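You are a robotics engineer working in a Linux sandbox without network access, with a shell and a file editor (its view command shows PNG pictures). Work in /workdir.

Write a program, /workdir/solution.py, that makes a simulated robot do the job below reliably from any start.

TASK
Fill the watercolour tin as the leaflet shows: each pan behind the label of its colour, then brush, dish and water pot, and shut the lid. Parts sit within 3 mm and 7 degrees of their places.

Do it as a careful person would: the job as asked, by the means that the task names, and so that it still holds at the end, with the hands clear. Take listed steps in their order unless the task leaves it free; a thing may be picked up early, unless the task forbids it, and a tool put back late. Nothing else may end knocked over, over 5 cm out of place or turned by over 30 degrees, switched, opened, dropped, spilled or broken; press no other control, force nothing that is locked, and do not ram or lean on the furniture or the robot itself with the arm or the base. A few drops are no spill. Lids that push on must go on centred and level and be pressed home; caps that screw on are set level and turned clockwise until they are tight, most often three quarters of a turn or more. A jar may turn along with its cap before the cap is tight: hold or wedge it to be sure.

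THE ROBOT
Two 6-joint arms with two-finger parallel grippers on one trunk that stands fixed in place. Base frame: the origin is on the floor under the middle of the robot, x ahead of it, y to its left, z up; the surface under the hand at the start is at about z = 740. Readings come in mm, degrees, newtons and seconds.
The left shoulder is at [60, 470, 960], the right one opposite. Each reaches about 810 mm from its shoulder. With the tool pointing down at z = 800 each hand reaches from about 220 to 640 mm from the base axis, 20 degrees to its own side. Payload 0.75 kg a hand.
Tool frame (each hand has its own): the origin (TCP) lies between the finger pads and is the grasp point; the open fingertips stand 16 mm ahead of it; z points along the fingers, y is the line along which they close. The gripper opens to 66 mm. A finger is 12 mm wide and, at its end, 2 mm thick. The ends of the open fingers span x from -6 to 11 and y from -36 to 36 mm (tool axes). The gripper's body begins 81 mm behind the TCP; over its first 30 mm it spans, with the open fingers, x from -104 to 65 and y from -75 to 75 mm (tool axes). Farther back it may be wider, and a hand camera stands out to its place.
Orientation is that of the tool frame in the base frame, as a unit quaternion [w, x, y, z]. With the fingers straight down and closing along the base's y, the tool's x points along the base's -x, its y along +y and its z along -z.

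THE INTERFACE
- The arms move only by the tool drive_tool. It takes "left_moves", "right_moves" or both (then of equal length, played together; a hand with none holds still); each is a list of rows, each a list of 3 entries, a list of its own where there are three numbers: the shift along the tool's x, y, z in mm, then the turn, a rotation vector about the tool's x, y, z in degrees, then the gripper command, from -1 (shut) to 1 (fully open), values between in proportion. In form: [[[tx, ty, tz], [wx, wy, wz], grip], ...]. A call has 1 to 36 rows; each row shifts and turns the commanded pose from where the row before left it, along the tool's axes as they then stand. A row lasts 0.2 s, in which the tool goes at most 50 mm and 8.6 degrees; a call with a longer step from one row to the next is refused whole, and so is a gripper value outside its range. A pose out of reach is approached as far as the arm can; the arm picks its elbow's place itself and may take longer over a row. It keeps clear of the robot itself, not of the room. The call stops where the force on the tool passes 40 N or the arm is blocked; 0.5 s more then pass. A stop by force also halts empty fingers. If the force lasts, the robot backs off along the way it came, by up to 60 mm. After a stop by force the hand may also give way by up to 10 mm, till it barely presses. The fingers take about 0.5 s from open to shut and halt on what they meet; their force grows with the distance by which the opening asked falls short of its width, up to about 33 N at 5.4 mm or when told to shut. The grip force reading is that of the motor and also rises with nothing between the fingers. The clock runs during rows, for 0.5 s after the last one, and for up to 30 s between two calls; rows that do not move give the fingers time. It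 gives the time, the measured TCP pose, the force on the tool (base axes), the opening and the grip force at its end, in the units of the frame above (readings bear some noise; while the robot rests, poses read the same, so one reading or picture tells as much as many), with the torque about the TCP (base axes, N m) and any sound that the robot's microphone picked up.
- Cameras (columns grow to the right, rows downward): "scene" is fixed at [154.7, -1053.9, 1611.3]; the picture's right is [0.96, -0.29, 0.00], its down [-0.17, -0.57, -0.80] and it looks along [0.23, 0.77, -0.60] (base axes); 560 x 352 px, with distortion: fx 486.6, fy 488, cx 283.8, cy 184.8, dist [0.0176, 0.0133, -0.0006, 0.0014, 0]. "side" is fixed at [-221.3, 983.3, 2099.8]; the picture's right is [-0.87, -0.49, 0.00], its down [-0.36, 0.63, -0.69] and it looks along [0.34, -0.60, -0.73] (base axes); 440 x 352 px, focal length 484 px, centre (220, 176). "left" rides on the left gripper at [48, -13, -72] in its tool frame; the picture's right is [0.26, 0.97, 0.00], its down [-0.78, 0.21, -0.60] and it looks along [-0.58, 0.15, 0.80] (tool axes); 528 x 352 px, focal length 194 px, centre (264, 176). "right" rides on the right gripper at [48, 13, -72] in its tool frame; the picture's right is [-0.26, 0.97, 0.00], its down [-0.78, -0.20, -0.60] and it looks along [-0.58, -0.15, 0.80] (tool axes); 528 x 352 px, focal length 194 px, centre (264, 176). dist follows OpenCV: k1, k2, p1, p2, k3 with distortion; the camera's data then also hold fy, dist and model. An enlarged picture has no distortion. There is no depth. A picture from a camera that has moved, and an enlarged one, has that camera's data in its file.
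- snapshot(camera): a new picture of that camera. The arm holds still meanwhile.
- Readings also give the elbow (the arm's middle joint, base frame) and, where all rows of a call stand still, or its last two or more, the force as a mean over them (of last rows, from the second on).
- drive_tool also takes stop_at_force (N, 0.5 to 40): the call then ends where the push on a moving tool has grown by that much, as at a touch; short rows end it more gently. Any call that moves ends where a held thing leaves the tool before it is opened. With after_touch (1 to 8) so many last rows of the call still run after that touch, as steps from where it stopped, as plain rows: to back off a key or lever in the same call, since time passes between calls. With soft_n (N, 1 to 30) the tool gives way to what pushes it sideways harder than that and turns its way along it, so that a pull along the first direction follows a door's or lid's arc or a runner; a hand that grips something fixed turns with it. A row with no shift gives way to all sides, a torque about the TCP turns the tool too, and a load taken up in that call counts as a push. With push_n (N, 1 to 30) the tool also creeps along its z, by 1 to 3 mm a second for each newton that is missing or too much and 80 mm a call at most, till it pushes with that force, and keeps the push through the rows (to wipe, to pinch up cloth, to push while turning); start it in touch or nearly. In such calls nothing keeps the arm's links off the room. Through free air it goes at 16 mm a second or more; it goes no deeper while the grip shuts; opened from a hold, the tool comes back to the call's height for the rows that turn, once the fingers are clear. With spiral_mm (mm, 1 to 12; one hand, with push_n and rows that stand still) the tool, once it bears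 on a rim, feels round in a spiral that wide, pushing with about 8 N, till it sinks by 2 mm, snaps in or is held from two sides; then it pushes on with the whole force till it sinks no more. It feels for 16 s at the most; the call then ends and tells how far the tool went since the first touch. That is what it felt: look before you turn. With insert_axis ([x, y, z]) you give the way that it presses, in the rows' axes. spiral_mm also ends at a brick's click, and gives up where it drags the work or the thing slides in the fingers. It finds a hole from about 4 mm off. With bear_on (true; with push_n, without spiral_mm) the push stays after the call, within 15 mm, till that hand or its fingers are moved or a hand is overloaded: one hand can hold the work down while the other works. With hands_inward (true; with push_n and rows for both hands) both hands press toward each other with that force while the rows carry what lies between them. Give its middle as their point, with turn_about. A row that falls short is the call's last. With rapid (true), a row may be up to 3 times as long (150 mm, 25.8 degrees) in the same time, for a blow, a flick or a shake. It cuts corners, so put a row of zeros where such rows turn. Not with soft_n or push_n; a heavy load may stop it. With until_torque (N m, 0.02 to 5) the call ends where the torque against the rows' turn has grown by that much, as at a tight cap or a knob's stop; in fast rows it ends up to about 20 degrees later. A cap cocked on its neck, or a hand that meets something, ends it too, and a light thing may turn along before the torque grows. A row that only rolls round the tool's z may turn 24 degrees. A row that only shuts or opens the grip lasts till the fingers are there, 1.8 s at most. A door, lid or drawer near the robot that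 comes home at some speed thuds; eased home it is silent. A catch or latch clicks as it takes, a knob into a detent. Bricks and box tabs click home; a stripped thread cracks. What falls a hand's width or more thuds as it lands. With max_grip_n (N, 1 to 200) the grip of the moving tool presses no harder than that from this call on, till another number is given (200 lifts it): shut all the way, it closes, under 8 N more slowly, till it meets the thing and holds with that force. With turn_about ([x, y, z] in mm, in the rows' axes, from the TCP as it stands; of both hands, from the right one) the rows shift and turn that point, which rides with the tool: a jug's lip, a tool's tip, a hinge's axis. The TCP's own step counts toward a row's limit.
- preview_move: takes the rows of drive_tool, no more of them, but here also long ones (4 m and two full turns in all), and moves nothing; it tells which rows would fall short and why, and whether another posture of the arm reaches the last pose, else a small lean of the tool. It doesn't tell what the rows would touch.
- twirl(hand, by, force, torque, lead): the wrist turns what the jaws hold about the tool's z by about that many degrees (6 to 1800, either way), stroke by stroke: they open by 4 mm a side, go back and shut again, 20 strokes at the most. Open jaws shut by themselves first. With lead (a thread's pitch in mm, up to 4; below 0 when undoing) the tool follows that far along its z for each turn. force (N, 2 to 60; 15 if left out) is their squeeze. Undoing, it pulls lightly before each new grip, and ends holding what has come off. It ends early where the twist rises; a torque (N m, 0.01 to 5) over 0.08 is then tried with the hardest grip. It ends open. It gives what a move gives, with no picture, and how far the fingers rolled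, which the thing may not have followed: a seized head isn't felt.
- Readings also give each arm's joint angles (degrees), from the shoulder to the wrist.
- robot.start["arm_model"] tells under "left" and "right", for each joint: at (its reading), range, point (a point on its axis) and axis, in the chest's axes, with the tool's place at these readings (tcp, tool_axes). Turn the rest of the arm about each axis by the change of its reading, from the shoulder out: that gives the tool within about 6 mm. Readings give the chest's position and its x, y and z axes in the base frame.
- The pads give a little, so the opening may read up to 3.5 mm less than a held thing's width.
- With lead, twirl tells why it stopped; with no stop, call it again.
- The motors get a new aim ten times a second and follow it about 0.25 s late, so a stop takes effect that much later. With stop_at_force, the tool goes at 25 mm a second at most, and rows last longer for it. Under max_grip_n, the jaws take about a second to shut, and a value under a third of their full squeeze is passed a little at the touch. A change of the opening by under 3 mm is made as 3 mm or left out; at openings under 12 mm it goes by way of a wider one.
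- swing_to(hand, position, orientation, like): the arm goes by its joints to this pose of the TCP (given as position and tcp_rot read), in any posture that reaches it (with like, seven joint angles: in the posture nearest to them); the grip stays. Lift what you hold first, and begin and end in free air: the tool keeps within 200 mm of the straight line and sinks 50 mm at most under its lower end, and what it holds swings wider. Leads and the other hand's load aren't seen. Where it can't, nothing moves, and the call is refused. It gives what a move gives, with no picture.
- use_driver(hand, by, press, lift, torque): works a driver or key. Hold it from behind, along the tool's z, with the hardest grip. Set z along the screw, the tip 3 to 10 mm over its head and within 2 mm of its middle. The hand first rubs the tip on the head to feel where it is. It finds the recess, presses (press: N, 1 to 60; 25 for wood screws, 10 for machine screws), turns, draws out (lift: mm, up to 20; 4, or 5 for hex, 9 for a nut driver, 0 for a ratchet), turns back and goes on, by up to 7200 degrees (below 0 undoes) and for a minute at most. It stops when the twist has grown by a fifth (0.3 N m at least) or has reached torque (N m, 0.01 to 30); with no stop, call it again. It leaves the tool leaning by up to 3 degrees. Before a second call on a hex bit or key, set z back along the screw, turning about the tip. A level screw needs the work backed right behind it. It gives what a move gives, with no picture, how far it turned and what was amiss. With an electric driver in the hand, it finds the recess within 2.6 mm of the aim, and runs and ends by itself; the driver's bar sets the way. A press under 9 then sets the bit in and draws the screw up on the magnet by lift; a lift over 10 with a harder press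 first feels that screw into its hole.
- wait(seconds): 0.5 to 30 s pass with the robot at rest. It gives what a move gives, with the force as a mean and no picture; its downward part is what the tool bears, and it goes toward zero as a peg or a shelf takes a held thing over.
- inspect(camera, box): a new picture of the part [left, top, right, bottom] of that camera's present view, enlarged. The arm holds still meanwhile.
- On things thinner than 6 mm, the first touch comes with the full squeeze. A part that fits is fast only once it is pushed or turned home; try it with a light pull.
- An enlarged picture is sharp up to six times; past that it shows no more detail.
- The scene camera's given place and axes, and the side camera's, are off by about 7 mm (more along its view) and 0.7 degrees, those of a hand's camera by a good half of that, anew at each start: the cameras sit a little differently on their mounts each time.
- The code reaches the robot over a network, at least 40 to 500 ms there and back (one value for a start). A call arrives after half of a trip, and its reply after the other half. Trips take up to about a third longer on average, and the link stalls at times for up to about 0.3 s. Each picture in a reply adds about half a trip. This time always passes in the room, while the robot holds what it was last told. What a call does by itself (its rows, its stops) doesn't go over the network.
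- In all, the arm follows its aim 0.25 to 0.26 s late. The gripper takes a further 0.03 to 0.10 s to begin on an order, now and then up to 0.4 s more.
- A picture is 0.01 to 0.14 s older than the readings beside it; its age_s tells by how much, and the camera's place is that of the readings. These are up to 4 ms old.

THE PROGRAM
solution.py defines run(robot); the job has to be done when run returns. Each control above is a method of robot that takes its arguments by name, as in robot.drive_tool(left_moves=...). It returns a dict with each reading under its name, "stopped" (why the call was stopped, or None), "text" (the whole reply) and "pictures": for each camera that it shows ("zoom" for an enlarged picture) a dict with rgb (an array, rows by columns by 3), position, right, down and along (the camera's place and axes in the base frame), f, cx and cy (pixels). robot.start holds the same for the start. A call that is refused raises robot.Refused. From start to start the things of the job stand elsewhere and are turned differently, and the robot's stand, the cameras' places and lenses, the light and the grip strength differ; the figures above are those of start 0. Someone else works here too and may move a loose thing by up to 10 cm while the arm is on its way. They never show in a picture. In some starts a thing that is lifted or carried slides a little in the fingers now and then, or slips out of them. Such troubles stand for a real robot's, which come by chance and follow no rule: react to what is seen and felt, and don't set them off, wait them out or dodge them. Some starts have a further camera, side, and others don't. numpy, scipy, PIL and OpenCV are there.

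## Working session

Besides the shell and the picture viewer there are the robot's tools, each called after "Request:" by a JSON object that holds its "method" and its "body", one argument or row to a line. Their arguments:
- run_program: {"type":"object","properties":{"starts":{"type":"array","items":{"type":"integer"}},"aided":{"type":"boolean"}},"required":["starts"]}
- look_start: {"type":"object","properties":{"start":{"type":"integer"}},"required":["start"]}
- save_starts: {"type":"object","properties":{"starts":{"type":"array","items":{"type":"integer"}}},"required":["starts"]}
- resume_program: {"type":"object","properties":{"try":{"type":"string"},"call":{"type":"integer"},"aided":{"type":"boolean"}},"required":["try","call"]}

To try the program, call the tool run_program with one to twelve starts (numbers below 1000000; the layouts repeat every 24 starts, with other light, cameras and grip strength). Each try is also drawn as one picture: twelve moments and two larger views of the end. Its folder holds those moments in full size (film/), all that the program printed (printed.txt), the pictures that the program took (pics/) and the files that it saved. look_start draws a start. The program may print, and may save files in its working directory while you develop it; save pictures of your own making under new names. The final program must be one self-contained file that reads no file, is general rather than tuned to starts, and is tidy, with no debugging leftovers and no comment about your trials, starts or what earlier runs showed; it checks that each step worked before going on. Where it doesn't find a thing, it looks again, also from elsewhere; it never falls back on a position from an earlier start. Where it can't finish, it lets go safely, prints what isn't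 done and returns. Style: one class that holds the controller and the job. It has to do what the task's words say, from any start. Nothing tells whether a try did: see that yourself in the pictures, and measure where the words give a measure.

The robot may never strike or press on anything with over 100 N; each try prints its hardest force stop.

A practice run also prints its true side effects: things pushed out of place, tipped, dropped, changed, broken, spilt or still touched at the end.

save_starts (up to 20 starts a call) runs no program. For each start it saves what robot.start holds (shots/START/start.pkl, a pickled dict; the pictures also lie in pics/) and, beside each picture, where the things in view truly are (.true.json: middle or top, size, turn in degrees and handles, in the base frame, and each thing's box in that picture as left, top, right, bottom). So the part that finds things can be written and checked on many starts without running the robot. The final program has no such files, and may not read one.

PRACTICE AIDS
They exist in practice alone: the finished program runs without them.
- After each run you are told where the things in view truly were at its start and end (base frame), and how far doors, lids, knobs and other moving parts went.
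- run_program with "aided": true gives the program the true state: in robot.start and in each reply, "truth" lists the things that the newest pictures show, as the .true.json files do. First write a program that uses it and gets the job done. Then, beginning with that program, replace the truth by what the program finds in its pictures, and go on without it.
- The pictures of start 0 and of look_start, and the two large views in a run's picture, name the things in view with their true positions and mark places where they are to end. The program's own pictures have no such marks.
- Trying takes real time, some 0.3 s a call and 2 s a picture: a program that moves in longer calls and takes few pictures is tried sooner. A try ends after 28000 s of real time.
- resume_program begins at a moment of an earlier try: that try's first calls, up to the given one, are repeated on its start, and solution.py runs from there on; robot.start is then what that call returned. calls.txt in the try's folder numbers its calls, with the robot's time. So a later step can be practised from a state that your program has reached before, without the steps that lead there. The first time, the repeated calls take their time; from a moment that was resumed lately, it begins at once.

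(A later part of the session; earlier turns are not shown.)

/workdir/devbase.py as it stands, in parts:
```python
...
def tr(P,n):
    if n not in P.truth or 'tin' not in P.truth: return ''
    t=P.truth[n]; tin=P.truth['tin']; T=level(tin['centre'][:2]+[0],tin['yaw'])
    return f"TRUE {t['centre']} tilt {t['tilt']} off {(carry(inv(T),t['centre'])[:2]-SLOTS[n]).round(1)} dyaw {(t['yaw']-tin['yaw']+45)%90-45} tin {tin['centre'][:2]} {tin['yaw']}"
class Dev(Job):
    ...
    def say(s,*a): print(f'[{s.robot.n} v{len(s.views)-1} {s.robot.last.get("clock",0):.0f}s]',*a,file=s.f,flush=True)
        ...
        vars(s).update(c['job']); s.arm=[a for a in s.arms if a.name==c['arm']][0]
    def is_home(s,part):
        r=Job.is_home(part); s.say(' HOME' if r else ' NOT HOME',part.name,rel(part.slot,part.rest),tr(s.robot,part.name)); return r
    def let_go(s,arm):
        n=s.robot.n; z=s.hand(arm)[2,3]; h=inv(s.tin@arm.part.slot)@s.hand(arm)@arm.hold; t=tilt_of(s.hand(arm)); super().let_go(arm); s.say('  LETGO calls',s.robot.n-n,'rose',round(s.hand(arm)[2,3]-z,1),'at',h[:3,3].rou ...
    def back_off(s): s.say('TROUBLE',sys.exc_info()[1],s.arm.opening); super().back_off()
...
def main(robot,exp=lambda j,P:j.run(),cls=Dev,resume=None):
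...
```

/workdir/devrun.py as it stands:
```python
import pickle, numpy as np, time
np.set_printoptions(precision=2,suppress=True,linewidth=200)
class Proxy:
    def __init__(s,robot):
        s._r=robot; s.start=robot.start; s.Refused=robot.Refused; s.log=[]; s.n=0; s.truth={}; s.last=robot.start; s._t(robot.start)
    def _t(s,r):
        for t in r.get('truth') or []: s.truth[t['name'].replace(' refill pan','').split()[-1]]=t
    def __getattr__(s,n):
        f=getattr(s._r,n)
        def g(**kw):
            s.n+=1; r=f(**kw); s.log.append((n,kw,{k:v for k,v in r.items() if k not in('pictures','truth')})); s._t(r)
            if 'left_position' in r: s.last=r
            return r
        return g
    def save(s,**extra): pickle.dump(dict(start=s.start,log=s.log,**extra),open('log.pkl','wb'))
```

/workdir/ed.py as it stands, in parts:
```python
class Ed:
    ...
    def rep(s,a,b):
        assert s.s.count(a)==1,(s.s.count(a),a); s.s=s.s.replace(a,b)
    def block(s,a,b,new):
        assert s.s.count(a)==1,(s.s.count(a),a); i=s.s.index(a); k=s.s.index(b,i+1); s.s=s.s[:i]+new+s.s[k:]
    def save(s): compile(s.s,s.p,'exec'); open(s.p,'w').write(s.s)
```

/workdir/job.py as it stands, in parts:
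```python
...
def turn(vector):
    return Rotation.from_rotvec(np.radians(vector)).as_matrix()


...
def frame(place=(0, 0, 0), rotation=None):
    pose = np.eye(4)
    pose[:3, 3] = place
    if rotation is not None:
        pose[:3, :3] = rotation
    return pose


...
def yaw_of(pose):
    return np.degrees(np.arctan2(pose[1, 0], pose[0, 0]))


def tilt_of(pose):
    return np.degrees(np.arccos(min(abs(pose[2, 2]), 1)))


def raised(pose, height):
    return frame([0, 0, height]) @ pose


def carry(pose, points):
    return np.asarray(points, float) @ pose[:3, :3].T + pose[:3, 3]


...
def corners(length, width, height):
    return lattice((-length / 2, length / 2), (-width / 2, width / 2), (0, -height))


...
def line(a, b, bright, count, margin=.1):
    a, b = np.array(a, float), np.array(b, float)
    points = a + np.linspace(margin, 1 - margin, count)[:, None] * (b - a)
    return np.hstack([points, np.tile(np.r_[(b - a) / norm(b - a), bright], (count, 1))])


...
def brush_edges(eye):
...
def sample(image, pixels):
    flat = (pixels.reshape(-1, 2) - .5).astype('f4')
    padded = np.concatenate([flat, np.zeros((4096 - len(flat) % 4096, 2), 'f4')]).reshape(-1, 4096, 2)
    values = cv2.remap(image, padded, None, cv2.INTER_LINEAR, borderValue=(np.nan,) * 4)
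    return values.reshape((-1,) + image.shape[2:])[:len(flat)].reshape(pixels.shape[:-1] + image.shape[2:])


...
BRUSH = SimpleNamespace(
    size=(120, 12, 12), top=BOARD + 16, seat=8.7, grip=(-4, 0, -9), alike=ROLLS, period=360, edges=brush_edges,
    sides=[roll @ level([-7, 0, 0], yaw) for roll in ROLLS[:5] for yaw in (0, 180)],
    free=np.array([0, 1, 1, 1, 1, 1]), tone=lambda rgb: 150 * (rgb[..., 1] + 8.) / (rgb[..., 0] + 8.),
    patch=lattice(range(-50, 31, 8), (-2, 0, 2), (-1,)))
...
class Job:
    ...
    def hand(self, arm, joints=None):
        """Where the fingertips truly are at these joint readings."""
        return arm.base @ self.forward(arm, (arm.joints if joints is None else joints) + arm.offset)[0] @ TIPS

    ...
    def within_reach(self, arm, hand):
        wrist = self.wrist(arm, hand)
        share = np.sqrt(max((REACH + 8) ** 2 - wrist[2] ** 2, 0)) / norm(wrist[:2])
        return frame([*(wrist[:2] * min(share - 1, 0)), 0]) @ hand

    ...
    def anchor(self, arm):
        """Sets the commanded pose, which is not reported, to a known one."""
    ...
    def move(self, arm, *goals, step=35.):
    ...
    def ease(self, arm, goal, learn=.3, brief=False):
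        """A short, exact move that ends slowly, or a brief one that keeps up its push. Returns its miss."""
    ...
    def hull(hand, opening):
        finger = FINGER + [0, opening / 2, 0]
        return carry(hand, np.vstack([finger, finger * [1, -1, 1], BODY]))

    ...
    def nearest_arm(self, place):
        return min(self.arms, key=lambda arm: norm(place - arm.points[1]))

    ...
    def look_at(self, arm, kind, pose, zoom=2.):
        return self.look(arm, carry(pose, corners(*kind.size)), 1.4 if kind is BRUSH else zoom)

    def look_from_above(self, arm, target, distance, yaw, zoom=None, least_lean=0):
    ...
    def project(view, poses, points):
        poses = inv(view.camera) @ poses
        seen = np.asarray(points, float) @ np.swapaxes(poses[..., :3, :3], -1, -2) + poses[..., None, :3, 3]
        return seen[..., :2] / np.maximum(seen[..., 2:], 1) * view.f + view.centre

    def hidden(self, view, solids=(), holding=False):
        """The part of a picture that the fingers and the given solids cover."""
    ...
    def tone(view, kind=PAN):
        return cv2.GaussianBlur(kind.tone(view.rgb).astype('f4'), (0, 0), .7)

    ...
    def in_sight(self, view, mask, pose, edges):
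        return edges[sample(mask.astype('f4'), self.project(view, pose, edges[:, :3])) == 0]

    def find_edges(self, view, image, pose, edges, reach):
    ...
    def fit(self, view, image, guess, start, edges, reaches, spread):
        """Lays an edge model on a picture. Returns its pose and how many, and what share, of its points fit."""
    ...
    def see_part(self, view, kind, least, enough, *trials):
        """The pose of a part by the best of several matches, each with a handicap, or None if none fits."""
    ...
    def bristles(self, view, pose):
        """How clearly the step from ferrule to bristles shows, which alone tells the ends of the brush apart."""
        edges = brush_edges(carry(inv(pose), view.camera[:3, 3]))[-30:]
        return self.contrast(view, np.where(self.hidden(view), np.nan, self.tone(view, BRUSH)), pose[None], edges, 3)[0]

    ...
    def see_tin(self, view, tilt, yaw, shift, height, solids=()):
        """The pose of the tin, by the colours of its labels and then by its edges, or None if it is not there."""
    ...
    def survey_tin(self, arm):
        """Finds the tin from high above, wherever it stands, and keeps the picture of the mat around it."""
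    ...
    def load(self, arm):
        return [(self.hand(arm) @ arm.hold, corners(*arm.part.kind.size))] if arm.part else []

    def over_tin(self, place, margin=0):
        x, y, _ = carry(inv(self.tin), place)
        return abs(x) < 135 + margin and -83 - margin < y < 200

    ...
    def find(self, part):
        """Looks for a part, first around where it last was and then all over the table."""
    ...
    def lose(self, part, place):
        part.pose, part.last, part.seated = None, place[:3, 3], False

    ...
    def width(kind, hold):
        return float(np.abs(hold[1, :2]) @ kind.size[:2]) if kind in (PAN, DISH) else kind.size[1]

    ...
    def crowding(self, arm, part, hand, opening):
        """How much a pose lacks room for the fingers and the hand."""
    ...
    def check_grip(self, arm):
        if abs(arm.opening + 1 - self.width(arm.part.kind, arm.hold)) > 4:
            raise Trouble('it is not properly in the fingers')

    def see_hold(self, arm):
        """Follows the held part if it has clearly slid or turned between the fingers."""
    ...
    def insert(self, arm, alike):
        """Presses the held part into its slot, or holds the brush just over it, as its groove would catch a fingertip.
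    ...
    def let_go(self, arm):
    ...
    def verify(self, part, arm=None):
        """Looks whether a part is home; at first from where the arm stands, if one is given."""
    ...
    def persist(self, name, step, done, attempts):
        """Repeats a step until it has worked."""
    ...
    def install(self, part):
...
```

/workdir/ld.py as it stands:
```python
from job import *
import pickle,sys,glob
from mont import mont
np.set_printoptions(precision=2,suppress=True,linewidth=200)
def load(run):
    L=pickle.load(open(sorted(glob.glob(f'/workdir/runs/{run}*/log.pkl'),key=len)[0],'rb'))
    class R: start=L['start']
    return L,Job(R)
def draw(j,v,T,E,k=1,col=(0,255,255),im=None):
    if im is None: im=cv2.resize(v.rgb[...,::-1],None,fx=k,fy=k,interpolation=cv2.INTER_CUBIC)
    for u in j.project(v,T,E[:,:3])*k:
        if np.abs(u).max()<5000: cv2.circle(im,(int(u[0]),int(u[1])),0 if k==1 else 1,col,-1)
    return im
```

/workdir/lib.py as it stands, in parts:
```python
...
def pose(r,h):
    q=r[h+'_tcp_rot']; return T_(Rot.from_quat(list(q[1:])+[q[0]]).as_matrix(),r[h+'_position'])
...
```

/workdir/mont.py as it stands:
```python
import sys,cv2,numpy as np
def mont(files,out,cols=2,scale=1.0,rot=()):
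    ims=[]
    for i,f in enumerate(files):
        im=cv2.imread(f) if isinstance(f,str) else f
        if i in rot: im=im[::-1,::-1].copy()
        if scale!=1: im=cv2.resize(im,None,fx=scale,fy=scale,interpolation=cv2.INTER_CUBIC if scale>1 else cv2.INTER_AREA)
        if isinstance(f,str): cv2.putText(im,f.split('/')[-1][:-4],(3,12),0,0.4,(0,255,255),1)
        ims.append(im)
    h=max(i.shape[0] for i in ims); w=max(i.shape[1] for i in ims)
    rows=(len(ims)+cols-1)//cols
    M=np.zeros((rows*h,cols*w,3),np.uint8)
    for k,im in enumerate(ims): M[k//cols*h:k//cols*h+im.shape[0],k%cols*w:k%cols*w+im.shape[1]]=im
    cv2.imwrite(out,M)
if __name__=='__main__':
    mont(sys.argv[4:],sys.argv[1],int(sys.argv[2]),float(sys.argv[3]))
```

```bash
cd /workdir && cat > bfit2.py <<'E'
from ld import *
import job
from scipy.sparse import lil_matrix
def model(P,eye):
    r0,r1,xb,rb,xs,rs,xf,rf=P
    around=np.arctan2(eye[1],eye[2]+6); E=[]; D=np.hypot(eye[1],eye[2]+6)
    for s in (-1,1):
        a=around+s*np.arccos(5.6/D)
        out=np.array([0,np.sin(a),np.cos(a)])
        E.append(line(r0*out+[-60,0,-6],r1*out+[36,0,-6],out,40,.06))
    for x,r,b,c in ((xb,rb,-1,20),(xs,rs,1,14),(xf,rf,-1,30)):
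        a=around+np.linspace(-.9,.9,c)+np.pi*(eye[0]<-60 and x<0); co,s,z=np.cos(a),np.sin(a),0*a
        E.append(np.c_[z+x,r*s,r*co-6,z,co,-s,z+b,z,z])
    return np.vstack(E)
P0=np.array([5.6,5.5,-60.5,4.4,35.85,5.4,46.4,3.2])
data=[]
if __name__=='__main__':
  for d in sorted(glob.glob('runs/03[678]_start*')):
    L=pickle.load(open(d+'/log.pkl','rb'))
    class R: start=L['start']
    j=Job(R)
    for i,v in enumerate(L['views']):
        cs=[c for c in v.calls if c[0]=='part' and c[1]=='BRUSH']
        if not cs or 'see_hold' in v.tag or 'brush' not in v.truth: continue
        t=v.truth['brush']; p,sh=max((c[5] for c in cs),key=lambda r:r[1])
        if sh<.85 or t['tilt']!=90: print('skip',d,i,sh,t['tilt']); continue
        z=t['centre'][2]; z={746:746,753:753,760:760}.get(z,z)
        eye=carry(inv(p),v.camera[:3,3]); E=j.in_sight(v,j.hidden(v),p,brush_edges(eye)); 
        Eall=brush_edges(eye); vis=sample(j.hidden(v).astype('f4'),j.project(v,p,Eall[:,:3]))==0
        # fit with the new layout
        M=model(P0,eye); im=j.tone(v,BRUSH)
        p,_,_=j.fit(v,im,p,p,M[vis],(4,3,2),np.array([.01,6,6,6,6,6])/3)
        at,n,f=j.find_edges(v,im,p,M,2.5); f&=vis
        data.append(dict(v=SimpleNamespace(camera=v.camera,f=v.f,centre=v.centre),p=p,at=at,n=n,f=f,eye=eye,z=z,tag=v.tag,d=d,i=i))
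  pickle.dump(data,open('bfit2.pkl','wb')); print(len(data),[ (z,sum(q['z']==z for q in data)) for z in set(q['z'] for q in data)])
E
python3 bfit2.py | tail -8
cat > bfit3.py <<'E'
from bfit2 import *
data=pickle.load(open('bfit2.pkl','rb')); N=len(data)
def res(x,split=False):
    out=[]
    for k,q in enumerate(data):
        y=x[8+5*k:13+5*k]; p=frame([q['p'][0,3]+y[0],q['p'][1,3]+y[1],q['z']+6+y[2]],turn([0,0,yaw_of(q['p'])+y[3]])@turn([0,y[4],0]))
        px=Job.project(q['v'],p,model(x[:8],q['eye'])[:,:3])
        r=((px-q['at'])*q['n']).sum(1)*q['f']/.6
        out.append(np.r_[r,y[2]/.7*3,y[4]/.3*3])
    return out if split else np.concatenate(out)
S=lil_matrix((146*N,8+5*N),dtype=int); S[:,:8]=1
for k in range(N): S[146*k:146*(k+1),8+5*k:13+5*k]=1
r=least_squares(res,np.r_[P0,np.zeros(5*N)],jac_sparsity=S,loss='soft_l1',max_nfev=60,x_scale='jac')
print(r.x[:8].round(2),r.cost); R=res(r.x,1)
for name,sel in (('butt',lambda q:q['eye'][0]<-45),('beyond',lambda q:q['eye'][0]<-62),('tip',lambda q:q['eye'][0]>35),('side',lambda q:abs(q['eye'][0])<35)):
    ks=[k for k,q in enumerate(data) if sel(q)]
    if not ks: continue
    A=np.array([np.where(data[k]['f'],R[k][:144]*.6,np.nan) for k in ks]); m=np.nanmedian(A,0)
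    print(name,len(ks),'dz,pitch',np.mean([r.x[8+5*k:13+5*k][[2,4]] for k in ks],0)); print(' sides',m[:40:3].round(1),m[40:80:3].round(1),'\n rings',m[80:100:3].round(1),m[100:114:3].round(1),m[114::5].round(1))
E
python3 bfit3.py 2>/dev/null
```

```text
skip runs/036_start4 49 0.8939393939393939 87
skip runs/036_start6 34 0.8939393939393939 87
skip runs/036_start6 35 0.8939393939393939 87
skip runs/036_start6 36 0.9452054794520548 87
skip runs/036_start6 37 0.8939393939393939 87
skip runs/036_start6 38 0.8446601941747572 87
skip runs/036_start6 39 0.8939393939393939 87
145 [(760, 38), (753, 53), (746, 54)]
[  5.49   5.57 -96.     4.93   0.     5.05  10.53   2.85] 2684.279414094396
butt 67 dz,pitch [0.31 0.01]
 sides [-0.4 -0.4 -0.3 -0.3 -0.2 -0.1 -0.1 -0.2 -0.1  0.   0.   0.1  0.1  0.2] [-0.4 -0.3 -0.3 -0.2 -0.2 -0.1 -0.1 -0.1 -0.1 -0.   0.   0.1  0.1  0.2] 
 rings [ 0.   0.   0.  -0.1 -0.   0.1  0.1] [-0.1  0.   0.1  0.1 -0.1] [-0.   0.  -0.1 -0.1  0.1  0.1]
beyond 48 dz,pitch [0.34 0.02]
 sides [-0.4 -0.4 -0.3 -0.3 -0.2 -0.2 -0.1 -0.2 -0.1 -0.   0.   0.1  0.1  0.2] [-0.4 -0.4 -0.3 -0.2 -0.2 -0.1 -0.1 -0.1 -0.1 -0.   0.   0.1  0.1  0.2] 
 rings [-0.2 -0.   0.1 -0.1  0.   0.2  0. ] [-0.2 -0.   0.1  0.1 -0.2] [-0.1 -0.  -0.1 -0.1  0.1  0. ]
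tip 61 dz,pitch [-0.22  0.05]
 sides [ 0.5  0.5  0.5  0.2  0.2  0.1  0.1  0.1  0.  -0.   0.  -0.1 -0.1 -0.2] [ 0.4  0.3  0.3  0.4  0.2  0.2  0.1  0.   0.  -0.  -0.1 -0.2 -0.1 -0.1] 
 rings [ 0.3  0.1 -0.1 -0.1 -0.1 -0.   0.1] [-0.1 -0.1  0.  -0.1 -0. ] [-0.2 -0.1  0.1  0.2  0.  -0.2]
side 17 dz,pitch [-0.28 -0.  ]
 sides [ 0.1  0.1  0.1  0.1 -0.  -0.1 -0.  -0.   0.  -0.   0.   0.1  0.1  0.2] [ 0.   0.1  0.1 -0.1  0.1  0.1  0.1  0.1  0.1  0.1  0.1  0.1  0.   0.3] 
 rings [ 0.2  0.1 -0.1 -0.2 -0.1  0.1  0.2] [ 0.   0.  -0.2 -0.   0.1] [ 0.   0.  -0.1 -0.  -0.1 -0. ]
```

```bash
cd /workdir && cat > bfit3.py <<'E'
from bfit2 import *
data=pickle.load(open('bfit2.pkl','rb')); N=len(data); K=11
def res(x,split=False):
    out=[]
    for k,q in enumerate(data):
        y=x[K+5*k:K+5+5*k]; p=frame([q['p'][0,3]+y[0],q['p'][1,3]+y[1],q['z']+6+y[2]],turn([0,0,yaw_of(q['p'])+y[3]])@turn([0,y[4],0]))
        P=x[:8].copy(); P[2]=-60.3
        px=Job.project(q['v'],p,model(P,q['eye'])[:,:3])
        bias=np.r_[np.full(100,x[8]),np.full(14,x[9]),np.full(30,x[10])]
        r=(((px-q['at'])*q['n']).sum(1)-bias)*q['f']/.6
        out.append(np.r_[r,y[2]/.7*3,y[4]/.3*3])
    return out if split else np.concatenate(out)
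S=lil_matrix((146*N,K+5*N),dtype=int); S[:,:K]=1
for k in range(N): S[146*k:146*(k+1),K+5*k:K+5+5*k]=1
r=least_squares(res,np.r_[P0,0,0,0,np.zeros(5*N)],jac_sparsity=S,loss='soft_l1',max_nfev=60,x_scale='jac')
print(r.x[:K].round(2),r.cost); R=res(r.x,1)
for name,sel in (('butt',lambda q:q['eye'][0]<-45),('beyond',lambda q:q['eye'][0]<-62),('tip',lambda q:q['eye'][0]>35),('side',lambda q:abs(q['eye'][0])<35)):
    ks=[k for k,q in enumerate(data) if sel(q)]
    if not ks: continue
    A=np.array([np.where(data[k]['f'],R[k][:144]*.6,np.nan) for k in ks]); m=np.nanmedian(A,0)
    print(name,len(ks),'dz,pitch',np.mean([r.x[K+5*k:K+5+5*k][[2,4]] for k in ks],0)); print(' sides',m[:40:3].round(1),m[40:80:3].round(1),'\n rings',m[80:100:3].round(1),m[100:114:3].round(1),m[114::5].round(1))
for z in (746,753,760): print(z,np.mean([r.x[K+5*k:K+5+5*k][[2,4]] for k,q in enumerate(data) if q['z']==z],0))
E
python3 bfit3.py 2>/dev/null; python3 -c "
from ld import *
L,j=load('038_start50'); v=L['views'][117]; L2,_=load('038_start58'); w=L2['views'][145]
a=cv2.resize(v.rgb[0:150,200:380,::-1],None,fx=4,fy=4,interpolation=cv2.INTER_CUBIC); b=cv2.resize(w.rgb[0:150,200:380,::-1],None,fx=4,fy=4,interpolation=cv2.INTER_CUBIC)
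cv2.imwrite('pics/m.png',np.hstack([a,b]))"
```

```text
[  6.03   6.11 -60.5    5.48  36.52   5.4   46.86   3.05   1.03   1.14  -0.64] 2776.362553873373
butt 67 dz,pitch [0.25 0.01]
 sides [-0.2 -0.2 -0.1 -0.2 -0.1 -0.1 -0.1 -0.2 -0.1 -0.1 -0.1 -0.  -0.  -0. ] [-0.2 -0.2 -0.1 -0.1 -0.1 -0.1 -0.1 -0.1 -0.1 -0.1 -0.1 -0.1 -0.  -0. ] 
 rings [ 0.1  0.   0.  -0.2 -0.   0.1  0.2] [-0.2  0.   0.1  0.1 -0.2] [ 0.   0.  -0.1 -0.1  0.1  0.1]
beyond 48 dz,pitch [0.29 0.01]
 sides [-0.2 -0.1 -0.1 -0.2 -0.1 -0.2 -0.1 -0.2 -0.2 -0.1 -0.1 -0.1 -0.2 -0. ] [-0.2 -0.2 -0.1 -0.  -0.1 -0.1 -0.1 -0.1 -0.1 -0.1 -0.1 -0.1 -0.  -0. ] 
 rings [-0.1  0.   0.1 -0.2 -0.   0.2  0.1] [-0.3 -0.   0.1  0.1 -0.3] [-0.  -0.  -0.1 -0.1  0.   0. ]
tip 61 dz,pitch [-0.33  0.09]
 sides [ 0.3  0.3  0.4  0.1 -0.  -0.  -0.1  0.   0.  -0.   0.   0.  -0.  -0.1] [ 0.2  0.1  0.2  0.3  0.1  0.  -0.  -0.   0.  -0.  -0.1 -0.1  0.   0. ] 
 rings [ 0.3  0.1 -0.1 -0.1 -0.1 -0.   0.1] [-0.1 -0.1  0.1 -0.1 -0.1] [-0.2 -0.1  0.1  0.2  0.  -0.2]
side 17 dz,pitch [-0.28 -0.  ]
 sides [ 0.1  0.1  0.1  0.3 -0.  -0.1  0.1  0.   0.1 -0.   0.1  0.1  0.1  0.2] [ 0.1  0.   0.1 -0.1  0.1  0.1  0.1  0.1 -0.   0.1  0.1  0.1  0.   0.3] 
 rings [ 0.3  0.1 -0.1 -0.2 -0.2  0.   0.2] [ 0.1 -0.  -0.3 -0.1  0.1] [-0.  -0.  -0.1 -0.   0.   0. ]
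746 [0.23 0.1 ]
753 [-0.17 -0.12]
760 [-0.3   0.19]
```

View /workdir/pics/m.png

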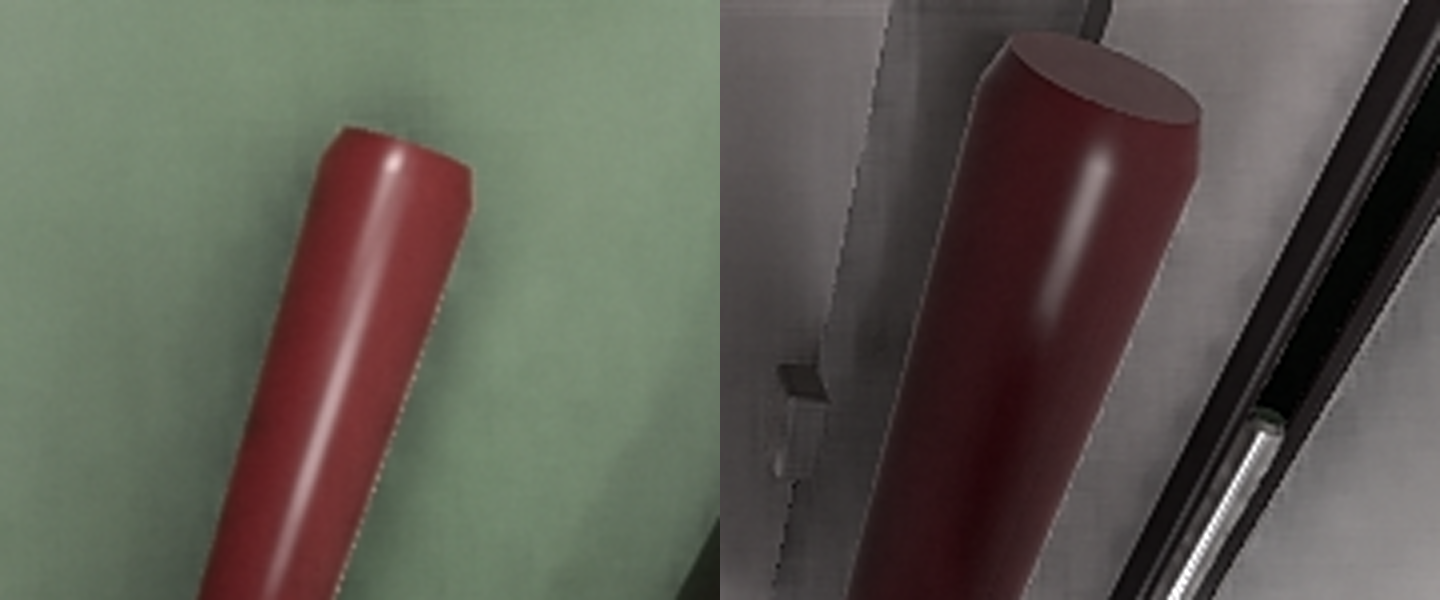

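```bash
cd /workdir && cat > bfit4.py <<'E'
from bfit2 import *
data=pickle.load(open('bfit2.pkl','rb')); N=len(data); K=8
def model2(P,eye):
    r,k,xb,rb,xs,rs,xf,rf=P
    E=model([r,r,-60,rb,xs,rs,xf,rf],eye)
    E[:100,:3]-=E[:100,6:]*norm(E[:100,:3]-eye,axis=1)[:,None]*k/100
    return E
def res(x,split=False):
    out=[]
    for k,q in enumerate(data):
        y=x[K+5*k:K+5+5*k]; p=frame([q['p'][0,3]+y[0],q['p'][1,3]+y[1],q['z']+6+y[2]],turn([0,0,yaw_of(q['p'])+y[3]])@turn([0,y[4],0]))
        px=Job.project(q['v'],p,model2(x[:8],q['eye'])[:,:3])
        r=(((px-q['at'])*q['n']).sum(1))*q['f']/.6
        out.append(np.r_[r,y[2]/.7*3,y[4]/.3*3])
    return out if split else np.concatenate(out)
S=lil_matrix((146*N,K+5*N),dtype=int); S[:,:K]=1
for k in range(N): S[146*k:146*(k+1),K+5*k:K+5+5*k]=1
r=least_squares(res,np.r_[6,.35,-60,5,36,5.4,46.4,3.2,np.zeros(5*N)],jac_sparsity=S,loss='soft_l1',max_nfev=80,x_scale='jac')
print(r.x[:K].round(2),r.cost); R=res(r.x,1)
for name,sel in (('butt',lambda q:q['eye'][0]<-45),('beyond',lambda q:q['eye'][0]<-62),('tip',lambda q:q['eye'][0]>35),('side',lambda q:abs(q['eye'][0])<35)):
    ks=[k for k,q in enumerate(data) if sel(q)]
    if not ks: continue
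    A=np.array([np.where(data[k]['f'],R[k][:144]*.6,np.nan) for k in ks]); m=np.nanmedian(A,0)
    print(name,len(ks),'dz,pitch',np.mean([r.x[K+5*k:K+5+5*k][[2,4]] for k in ks],0)); print(' sides',m[:40:3].round(1),m[40:80:3].round(1),'\n rings',m[80:100:3].round(1),m[100:114:3].round(1),m[114::5].round(1))
E
python3 bfit4.py 2>/dev/null
```

```text
[  6.01   0.3  -60.     5.19  36.32   5.07  46.87   2.85] 2893.916430355449
butt 67 dz,pitch [ 0.26 -0.02]
 sides [-0.2 -0.2 -0.2 -0.2 -0.1 -0.1 -0.  -0.2 -0.1 -0.  -0.1 -0.  -0.  -0. ] [-0.3 -0.2 -0.1 -0.1 -0.1 -0.1 -0.1 -0.1 -0.1 -0.  -0.  -0.  -0.   0. ] 
 rings [ 0.1  0.   0.  -0.2 -0.   0.1  0.1] [-0.1  0.   0.1  0.1 -0.1] [-0.   0.  -0.1 -0.1  0.1  0.1]
beyond 48 dz,pitch [ 0.27 -0.03]
 sides [-0.2 -0.2 -0.1 -0.3 -0.1 -0.1 -0.  -0.2 -0.1 -0.  -0.1 -0.  -0.1 -0. ] [-0.3 -0.2 -0.1 -0.  -0.1 -0.1 -0.1 -0.1 -0.1 -0.  -0.1 -0.   0.   0. ] 
 rings [-0.1  0.   0.1 -0.2  0.   0.2  0.1] [-0.2 -0.   0.1  0.1 -0.2] [-0.1 -0.  -0.1 -0.1  0.1  0. ]
tip 61 dz,pitch [-0.33  0.07]
 sides [ 0.4  0.5  0.6  0.3  0.1  0.1  0.   0.1  0.1  0.  -0.  -0.  -0.1 -0.2] [ 0.4  0.3  0.3  0.4  0.2  0.2  0.1  0.1  0.1 -0.  -0.1 -0.1 -0.1 -0.1] 
 rings [ 0.4  0.1 -0.1 -0.2 -0.1 -0.   0.2] [-0.1 -0.1  0.  -0.1 -0. ] [-0.2 -0.1  0.1  0.2  0.  -0.1]
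side 17 dz,pitch [-0.11  0.  ]
 sides [-0.1 -0.1 -0.   0.1 -0.2 -0.2 -0.1 -0.1 -0.1 -0.1 -0.2 -0.2 -0.  -0.1] [-0.  -0.  -0.  -0.2  0.  -0.  -0.  -0.  -0.1 -0.1 -0.1 -0.2 -0.2 -0.1] 
 rings [ 0.3  0.1 -0.1 -0.2 -0.1  0.1  0.2] [ 0.  -0.  -0.3 -0.1  0.1] [ 0.  -0.  -0.2 -0.1 -0.1 -0. ]
```

```bash
cd /workdir && cat ed.py && python3 - <<'E'
from ed import Ed
e=Ed()
e.rep('''def brush_edges(eye):
    around''','''def brush_edges(eye):
    """The outline of the barrel, which shows a pixel too small, and the two ends of the ferrule."""
    around''')
e.rep("line(5.53 * out + [-60, 0, -6], 5.53 * out + [36, 0, -6], out, 40, .04))","line(6 * out + [-60, 0, -6], 6 * out + [36, 0, -6], out, 40, .06))")
e.rep("((-60.5, 4.4, -1, 20), (35.85, 5.4, 1, 14), (46.4, 3.2, -1, 30))","((-60.5, 5.2, -1, 20), (35.8, 5.1, 1, 14), (46.4, 2.85, -1, 30))")
e.rep('''zero + bright, zero, zero])
    return np.vstack(edges)
''','''zero + bright, zero, zero])
    edges = np.vstack(edges)
    edges[:100, :3] -= edges[:100, 6:] * norm(edges[:100, :3] - eye, axis=1)[:, None] / 310
    return edges
''')
e.rep('''                hand = part.pose @ grasp
                cost += self.crowding(arm, part, hand, width + 12)
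                cost += 8 * max(floor - self.hull(hand, width + 12)[:, 2].min(), 0) * (kind is BRUSH)
''','''                opening = width + self.slack(part)
                sunk = max(floor - self.hull(part.pose @ grasp, opening)[:, 2].min(), 0) * (kind is BRUSH)
                grasp = raised(grasp, sunk)
                cost += self.crowding(arm, part, part.pose @ grasp, opening) + 8 * sunk
''')
e.rep('''    def strain(self, arm, hand):''','''    def slack(self, part):
        return 7 if self.over_tin(part.pose[:3, 3]) else 12

    def strain(self, arm, hand):''')
e.rep('''    def fetch(self, part):
        """Finds a part, makes sure of it from close by and lifts it."""''','''    def take(self, part):
        """Finds a part, makes sure of it from close by and grips it."""''')
e.rep('''        width = self.width(kind, inv(grasp))
        arm.grip = (width + 12) / 33 - 1
''','''        arm.grip = (self.width(part.kind, inv(grasp)) + self.slack(part)) / 33 - 1
''')
e.rep('''            self.find(part)
        kind = part.kind
''','''            self.find(part)
''')
e.rep('''        self.check_grip(arm)
        self.move(arm, self.within_reach(arm, raised(self.hand(arm), 30)), step=12)
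        self.see_hold(arm)
''','''        self.check_grip(arm)
        return arm

    def fetch(self, part):
        arm = self.take(part)
        self.move(arm, self.within_reach(arm, raised(self.hand(arm), 30)), step=12)
        self.see_hold(arm)

    def slide(self, part):
        """Shifts the brush along its groove."""
        shift = (part.slot - part.rest)[0, 3]
        arm = self.take(part)
        self.ease(arm, frame(shift * self.tin[:3, 0]) @ self.hand(arm), 0)
        self.let_go(arm)
        self.verify(part)
''')
e.block('''    def verify(self, part, arm=None):''','''    # The lid''','''    def verify(self, part, arm=None):
        """Looks whether a part is home; at first from where the arm stands, if one is given. Where the brush lies
        along its groove shows only from the side."""
        brush, size = part.kind is BRUSH, (*part.kind.size[:2], part.kind.seat + 2)
        part.seated, part.rest = False, None
        for yaw in (90, 60, 120):
            place = carry(self.tin, part.slot[:3, 3])
            if arm and not brush:
                view = self.look_at(arm, part.kind, self.tin @ part.slot, 1.5)
            else:
                arm = self.nearest_arm(place)
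                view = self.look_from_above(arm, place, 165, yaw_of(self.tin) + yaw if brush else -yaw * arm.side, 1.5)
            tin = self.see_tin(view, .6, 1.5, 4, 1.2, [(self.tin @ part.slot, corners(*size))]) if view else None
            if tin is None:
                self.survey_tin(arm)
            else:
                self.tin = tin
                part.pose = self.see_part(view, part.kind, .58, 1, (0, tin @ part.slot, [4, 4, 2, 2 + 4 * brush, 2, 2.5]))
                if part.pose is not None and (not brush or self.bristles(view, part.pose) > .1):
                    part.rest = inv(tin) @ part.pose
                    part.seated = self.is_home(part, 1.8 if brush else 2.3)
                    if part.seated or yaw != 90:
                        return
            arm = None
        self.lose(part, self.tin @ part.slot)

    @staticmethod
    def is_home(part, length):
        """Whether a part rests level in its slot, no farther off along it than a given length."""
        error = inv(part.slot) @ part.rest
        return norm(error[:2, 3] / [length, 2.3]) < 1 and error[2, 3] < 2.2 and tilt_of(error) < 4.5

''')
e.rep('''        if not part.seated:
            self.fetch(part)
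''','''        if part.seated:
            return
        if part.kind is BRUSH and part.rest is not None and self.is_home(part, 25):
            self.slide(part)
        else:
            self.fetch(part)
''')
e.rep('''        part.pose, part.last, part.seated = None, place[:3, 3], False''','''        part.pose, part.last, part.rest, part.seated = None, place[:3, 3], None, False''')
e.save()
E
grep -n "def verify" -B3 -A3 job.py; grep -n "# The lid" -B4 -A2 job.py; awk 'length>120' job.py; grep -n "\.rest" job.py
```

```text
class Ed:
    def __init__(s,p='/workdir/job.py'): s.p=p; s.s=open(p).read()
    def rep(s,a,b):
        assert s.s.count(a)==1,(s.s.count(a),a); s.s=s.s.replace(a,b)
    def block(s,a,b,new):
        assert s.s.count(a)==1,(s.s.count(a),a); i=s.s.index(a); k=s.s.index(b,i+1); s.s=s.s[:i]+new+s.s[k:]
    def save(s): compile(s.s,s.p,'exec'); open(s.p,'w').write(s.s)
1125-        part.pose, part.relays = level([*part.pose[:2, 3], place[2, 3]], yaw_of(part.pose)), part.relays + 1
1126-        self.confirm(arm, part, 2, 3, 2)
1127-
1128:    def verify(self, part, arm=None):
1129-        """Looks whether a part is home; at first from where the arm stands, if one is given. Where the brush lies
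1130-        along its groove shows only from the side."""
1131-        brush, size = part.kind is BRUSH, (*part.kind.size[:2], part.kind.seat + 2)
1156-        """Whether a part rests level in its slot, no farther off along it than a given length."""
1157-        error = inv(part.slot) @ part.rest
1158-        return norm(error[:2, 3] / [length, 2.3]) < 1 and error[2, 3] < 2.2 and tilt_of(error) < 4.5
1159-
1160:    # The lid
1161-
1162-    def fork(self, arm, style, angle, behind=0, away=0):
                part.pose = self.see_part(view, part.kind, .58, 1, (0, tin @ part.slot, [4, 4, 2, 2 + 4 * brush, 2, 2.5]))
627:        rims = np.vstack([low[:0]] + [carry_edges(part.rest, RIM[part.name != 'white'][::2]) for part in seated
881:        part.pose, part.last, part.rest, part.seated = None, place[:3, 3], None, False
1009:        shift = (part.slot - part.rest)[0, 3]
1132:        part.seated, part.rest = False, None
1147:                    part.rest = inv(tin) @ part.pose
1157:        error = inv(part.slot) @ part.rest
1259:        if part.kind is BRUSH and part.rest is not None and self.is_home(part, 25):
```

```bash
cd /workdir && python3 - <<'E'
from ed import Ed
e=Ed()
e.rep('''                self.tin = tin
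                part.pose = self.see_part(view, part.kind, .58, 1, (0, tin @ part.slot, [4, 4, 2, 2 + 4 * brush, 2, 2.5]))
''','''                self.tin, spread = tin, [4, 4, 2, 6 if brush else 2, 2, 2.5]
                part.pose = self.see_part(view, part.kind, .58, 1, (0, tin @ part.slot, spread))
''')
e.save()
e=Ed('/workdir/devbase.py')
e.rep('''    def is_home(s,part):
        r=Job.is_home(part); s.say(''','''    def slide(s,part): s.say('SLIDE'); super().slide(part)
    def is_home(s,part,l):
        r=Job.is_home(part,l)
        if l<10: s.say(''')
e.rep("tr(s.robot,part.name)); return r\n    def let_go","tr(s.robot,part.name))\n        return r\n    def let_go")
e.save()
E
cat > solution.py <<'E'
import sys; sys.path.insert(0,'/workdir')
from devbase import *
def exp(j,P):
    for a in j.arms: j.anchor(a)
    j.persist('prep',j.prepare,lambda:j.ready,3)
    b=j.parts[10]
    j.persist('brush',lambda:j.install(b),lambda:b.seated,4)
    for d in (5,):
        b.rest=b.rest@frame([-d,0,0]); b.seated=False
        j.persist('push',lambda:j.slide(b),lambda:False,1)
        j.persist('brush',lambda:j.install(b),lambda:b.seated,4)
def run(robot): main(robot,exp)
E
awk 'length>120' job.py
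```

```text
(no output)
```

Request:
{"method": "run_program", "body": {
  "starts": [58,49,6,55],
  "aided": true
}}

```text
start 58: the program ran to its end; ended at 275 s after 158 calls; force stops 0; side effects: none; picture: runs/039_start58/film.png
truly, at the start (base frame, mm): watercolour tin middle [507.0, -8.0, 747.0], turned -86.0 degrees; teal refill pan middle [383.0, 297.0, 756.0], turned -89.0 degrees; red refill pan middle [384.0, 213.0, 756.0], turned -89.0 degrees; white refill pan middle [445.0, 298.0, 756.0], turned -89.0 degrees; yellow refill pan middle [436.0, 214.0, 756.0], turned -58.0 degrees; brown refill pan middle [507.0, 299.0, 756.0], turned -89.0 degrees; pink refill pan middle [508.0, 215.0, 756.0], turned -89.0 degrees; blue refill pan middle [569.0, 300.0, 756.0], turned -89.0 degrees; orange refill pan middle [570.0, 216.0, 756.0], turned -89.0 degrees; green refill pan middle [375.0, -213.0, 756.0], turned -93.0 degrees; purple refill pan middle [370.0, -297.0, 756.0], turned -93.0 degrees; travel brush middle [559.0, -261.0, 760.0], turned -2.0 degrees; small blue dish middle [456.0, -201.0, 756.0], turned -135.0 degrees; little water pot middle [458.0, -303.0, 758.0], turned -93.0 degrees; pan board middle [476.0, 257.0, 744.0], turned -89.0 degrees; brush board middle [466.0, -261.0, 749.0], turned -93.0 degrees
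truly, at the end (base frame, mm): watercolour tin middle [506.0, -5.0, 747.0], turned -86.0 degrees; teal refill pan middle [383.0, 297.0, 756.0], turned -89.0 degrees; red refill pan middle [384.0, 213.0, 756.0], turned -89.0 degrees; white refill pan middle [445.0, 298.0, 756.0], turned -89.0 degrees; yellow refill pan middle [436.0, 214.0, 756.0], turned -58.0 degrees; brown refill pan middle [507.0, 299.0, 756.0], turned -89.0 degrees; pink refill pan middle [508.0, 215.0, 756.0], turned -89.0 degrees; blue refill pan middle [569.0, 300.0, 756.0], turned -89.0 degrees; orange refill pan middle [570.0, 216.0, 756.0], turned -89.0 degrees; green refill pan middle [375.0, -213.0, 756.0], turned -93.0 degrees; purple refill pan middle [370.0, -297.0, 756.0], turned -93.0 degrees; travel brush middle [554.0, 56.0, 753.0], turned -176.0 degrees; small blue dish middle [456.0, -201.0, 756.0], turned -135.0 degrees; little water pot middle [458.0, -303.0, 758.0], turned -93.0 degrees; watercolour tin lid middle [651.0, 5.0, 802.0], turned to 135.0 degrees (shut 0.0, open 135.0); pan board middle [476.0, 257.0, 744.0], turned -89.0 degrees
truly, parts that move: watercolour tin lid turns from 0 (shut) to 135 (open) degrees: 135 at the start, 135 to 135 on the way, 135 at the end
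real 175s cpu 42s

start 49: the program ran to its end; ended at 243 s after 119 calls; force stops 0; side effects: none; picture: runs/039_start49/film.png
truly, at the start (base frame, mm): watercolour tin middle [413.0, -17.0, 747.0], turned -86.0 degrees; teal refill pan middle [290.0, 318.0, 756.0], turned -88.0 degrees; red refill pan middle [282.0, 216.0, 756.0], turned -62.0 degrees; white refill pan middle [352.0, 320.0, 756.0], turned -88.0 degrees; yellow refill pan middle [355.0, 236.0, 756.0], turned -88.0 degrees; brown refill pan middle [414.0, 322.0, 756.0], turned -88.0 degrees; pink refill pan middle [417.0, 238.0, 756.0], turned -88.0 degrees; blue refill pan middle [476.0, 324.0, 756.0], turned -88.0 degrees; orange refill pan middle [479.0, 240.0, 756.0], turned -88.0 degrees; green refill pan middle [305.0, -217.0, 756.0], turned -92.0 degrees; purple refill pan middle [304.0, -314.0, 756.0], turned 69.0 degrees; travel brush middle [490.0, -260.0, 760.0], turned -1.0 degrees; small blue dish middle [393.0, -220.0, 756.0], turned -92.0 degrees; little water pot middle [397.0, -318.0, 758.0], turned 117.0 degrees; pan board middle [385.0, 279.0, 744.0], turned -88.0 degrees; watercolour tin lid middle [559.0, -6.0, 802.0], turned to 135.0 degrees (shut 0.0, open 135.0)
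truly, at the end (base frame, mm): watercolour tin middle [414.0, -17.0, 747.0], turned -86.0 degrees; teal refill pan middle [290.0, 318.0, 756.0], turned -88.0 degrees; red refill pan middle [282.0, 216.0, 756.0], turned -62.0 degrees; white refill pan middle [352.0, 320.0, 756.0], turned -88.0 degrees; yellow refill pan middle [355.0, 236.0, 756.0], turned -88.0 degrees; brown refill pan middle [414.0, 322.0, 756.0], turned -88.0 degrees; pink refill pan middle [417.0, 238.0, 756.0], turned -88.0 degrees; blue refill pan middle [476.0, 324.0, 756.0], turned -88.0 degrees; orange refill pan middle [479.0, 240.0, 756.0], turned -88.0 degrees; green refill pan middle [305.0, -217.0, 756.0], turned -92.0 degrees; purple refill pan middle [304.0, -314.0, 756.0], turned 69.0 degrees; travel brush middle [462.0, 45.0, 753.0], turned 4.0 degrees; small blue dish middle [393.0, -220.0, 756.0], turned -92.0 degrees; little water pot middle [397.0, -318.0, 758.0], turned 117.0 degrees; watercolour tin lid middle [559.0, -6.0, 802.0], turned to 135.0 degrees (shut 0.0, open 135.0); pan board middle [385.0, 279.0, 744.0], turned -88.0 degrees
truly, parts that move: watercolour tin lid turns from 0 (shut) to 135 (open) degrees: 135 at the start, 135 to 135 on the way, 135 at the end
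real 151s cpu 35s

start 6: the program ran to its end; ended at 237 s after 131 calls; force stops 0; side effects: none; picture: runs/039_start6/film.png
truly, at the start (base frame, mm): watercolour tin middle [485.0, 0.0, 747.0], turned -105.0 degrees; teal refill pan middle [317.0, 314.0, 756.0], turned -90.0 degrees; red refill pan middle [318.0, 230.0, 756.0], turned -90.0 degrees; white refill pan middle [379.0, 314.0, 756.0], turned -90.0 degrees; yellow refill pan middle [380.0, 230.0, 756.0], turned -90.0 degrees; brown refill pan middle [441.0, 314.0, 756.0], turned -90.0 degrees; pink refill pan middle [442.0, 230.0, 756.0], turned -90.0 degrees; blue refill pan middle [503.0, 314.0, 756.0], turned -90.0 degrees; orange refill pan middle [500.0, 214.0, 756.0], turned 132.0 degrees; green refill pan middle [351.0, -228.0, 756.0], turned -86.0 degrees; purple refill pan middle [356.0, -312.0, 756.0], turned -86.0 degrees; travel brush middle [539.0, -254.0, 760.0], turned 5.0 degrees; small blue dish middle [457.0, -240.0, 756.0], turned 157.0 degrees; little water pot middle [444.0, -307.0, 758.0], turned -86.0 degrees; pan board middle [411.0, 272.0, 744.0], turned -90.0 degrees; brush board middle [446.0, -265.0, 749.0], turned -86.0 degrees
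truly, at the end (base frame, mm): watercolour tin middle [486.0, 2.0, 747.0], turned -106.0 degrees; teal refill pan middle [317.0, 314.0, 756.0], turned -90.0 degrees; red refill pan middle [318.0, 230.0, 756.0], turned -90.0 degrees; white refill pan middle [379.0, 314.0, 756.0], turned -90.0 degrees; yellow refill pan middle [380.0, 230.0, 756.0], turned -90.0 degrees; brown refill pan middle [441.0, 314.0, 756.0], turned -90.0 degrees; pink refill pan middle [442.0, 230.0, 756.0], turned -90.0 degrees; blue refill pan middle [503.0, 314.0, 756.0], turned -90.0 degrees; orange refill pan middle [500.0, 214.0, 756.0], turned 132.0 degrees; green refill pan middle [351.0, -229.0, 756.0], turned -86.0 degrees; purple refill pan middle [356.0, -312.0, 756.0], turned -86.0 degrees; travel brush middle [552.0, 44.0, 753.0], turned -16.0 degrees; small blue dish middle [456.0, -240.0, 756.0], turned 157.0 degrees; little water pot middle [444.0, -307.0, 758.0], turned -86.0 degrees; watercolour tin lid middle [626.0, -38.0, 802.0], turned to 135.0 degrees (shut 0.0, open 135.0); napkin middle [789.0, 105.0, 768.0], its own corners [[679.0, 57.0, 790.0], [814.0, 76.0, 740.0], [849.0, 120.0, 821.0], [737.0, 23.0, 763.0]], 25% lying open
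truly, parts that move: watercolour tin lid turns from 0 (shut) to 135 (open) degrees: 135 at the start, 134.9 to 135 on the way, 135 at the end
real 156s cpu 37s

start 55: the program ran to its end; ended at 243 s after 127 calls; force stops 0; side effects: none; picture: runs/039_start55/film.png
truly, at the start (base frame, mm): watercolour tin middle [480.0, -5.0, 747.0], turned -95.0 degrees; teal refill pan middle [432.0, 316.0, 756.0], turned -97.0 degrees; red refill pan middle [422.0, 233.0, 756.0], turned -97.0 degrees; white refill pan middle [493.0, 309.0, 756.0], turned -97.0 degrees; yellow refill pan middle [484.0, 226.0, 756.0], turned -97.0 degrees; brown refill pan middle [555.0, 302.0, 756.0], turned -97.0 degrees; pink refill pan middle [545.0, 218.0, 756.0], turned -97.0 degrees; blue refill pan middle [621.0, 277.0, 756.0], turned -59.0 degrees; orange refill pan middle [607.0, 211.0, 756.0], turned -97.0 degrees; green refill pan middle [457.0, -209.0, 756.0], turned 41.0 degrees; purple refill pan middle [451.0, -322.0, 756.0], turned 175.0 degrees; travel brush middle [627.0, -272.0, 760.0], turned -3.0 degrees; small blue dish middle [532.0, -228.0, 756.0], turned -94.0 degrees; little water pot middle [526.0, -312.0, 758.0], turned -94.0 degrees; brush board middle [534.0, -271.0, 749.0], turned -94.0 degrees; watercolour tin lid middle [626.0, -17.0, 802.0], turned to 135.0 degrees (shut 0.0, open 135.0)
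truly, at the end (base frame, mm): watercolour tin middle [484.0, -5.0, 747.0], turned -96.0 degrees; teal refill pan middle [432.0, 316.0, 756.0], turned -97.0 degrees; red refill pan middle [422.0, 233.0, 756.0], turned -97.0 degrees; white refill pan middle [493.0, 309.0, 756.0], turned -97.0 degrees; yellow refill pan middle [484.0, 226.0, 756.0], turned -97.0 degrees; brown refill pan middle [555.0, 302.0, 756.0], turned -97.0 degrees; pink refill pan middle [545.0, 218.0, 756.0], turned -97.0 degrees; blue refill pan middle [621.0, 277.0, 756.0], turned -59.0 degrees; orange refill pan middle [607.0, 211.0, 756.0], turned -97.0 degrees; green refill pan middle [456.0, -209.0, 756.0], turned 41.0 degrees; purple refill pan middle [450.0, -322.0, 756.0], turned 175.0 degrees; travel brush middle [541.0, 49.0, 753.0], turned -5.0 degrees; small blue dish middle [531.0, -228.0, 756.0], turned -94.0 degrees; little water pot middle [525.0, -312.0, 758.0], turned -94.0 degrees; watercolour tin lid middle [629.0, -19.0, 802.0], turned to 135.0 degrees (shut 0.0, open 135.0); pan board middle [519.0, 264.0, 744.0], turned -97.0 degrees
truly, parts that move: watercolour tin lid turns from 0 (shut) to 135 (open) degrees: 135 at the start, 135 to 135 on the way, 135 at the end
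real 155s cpu 37s
```

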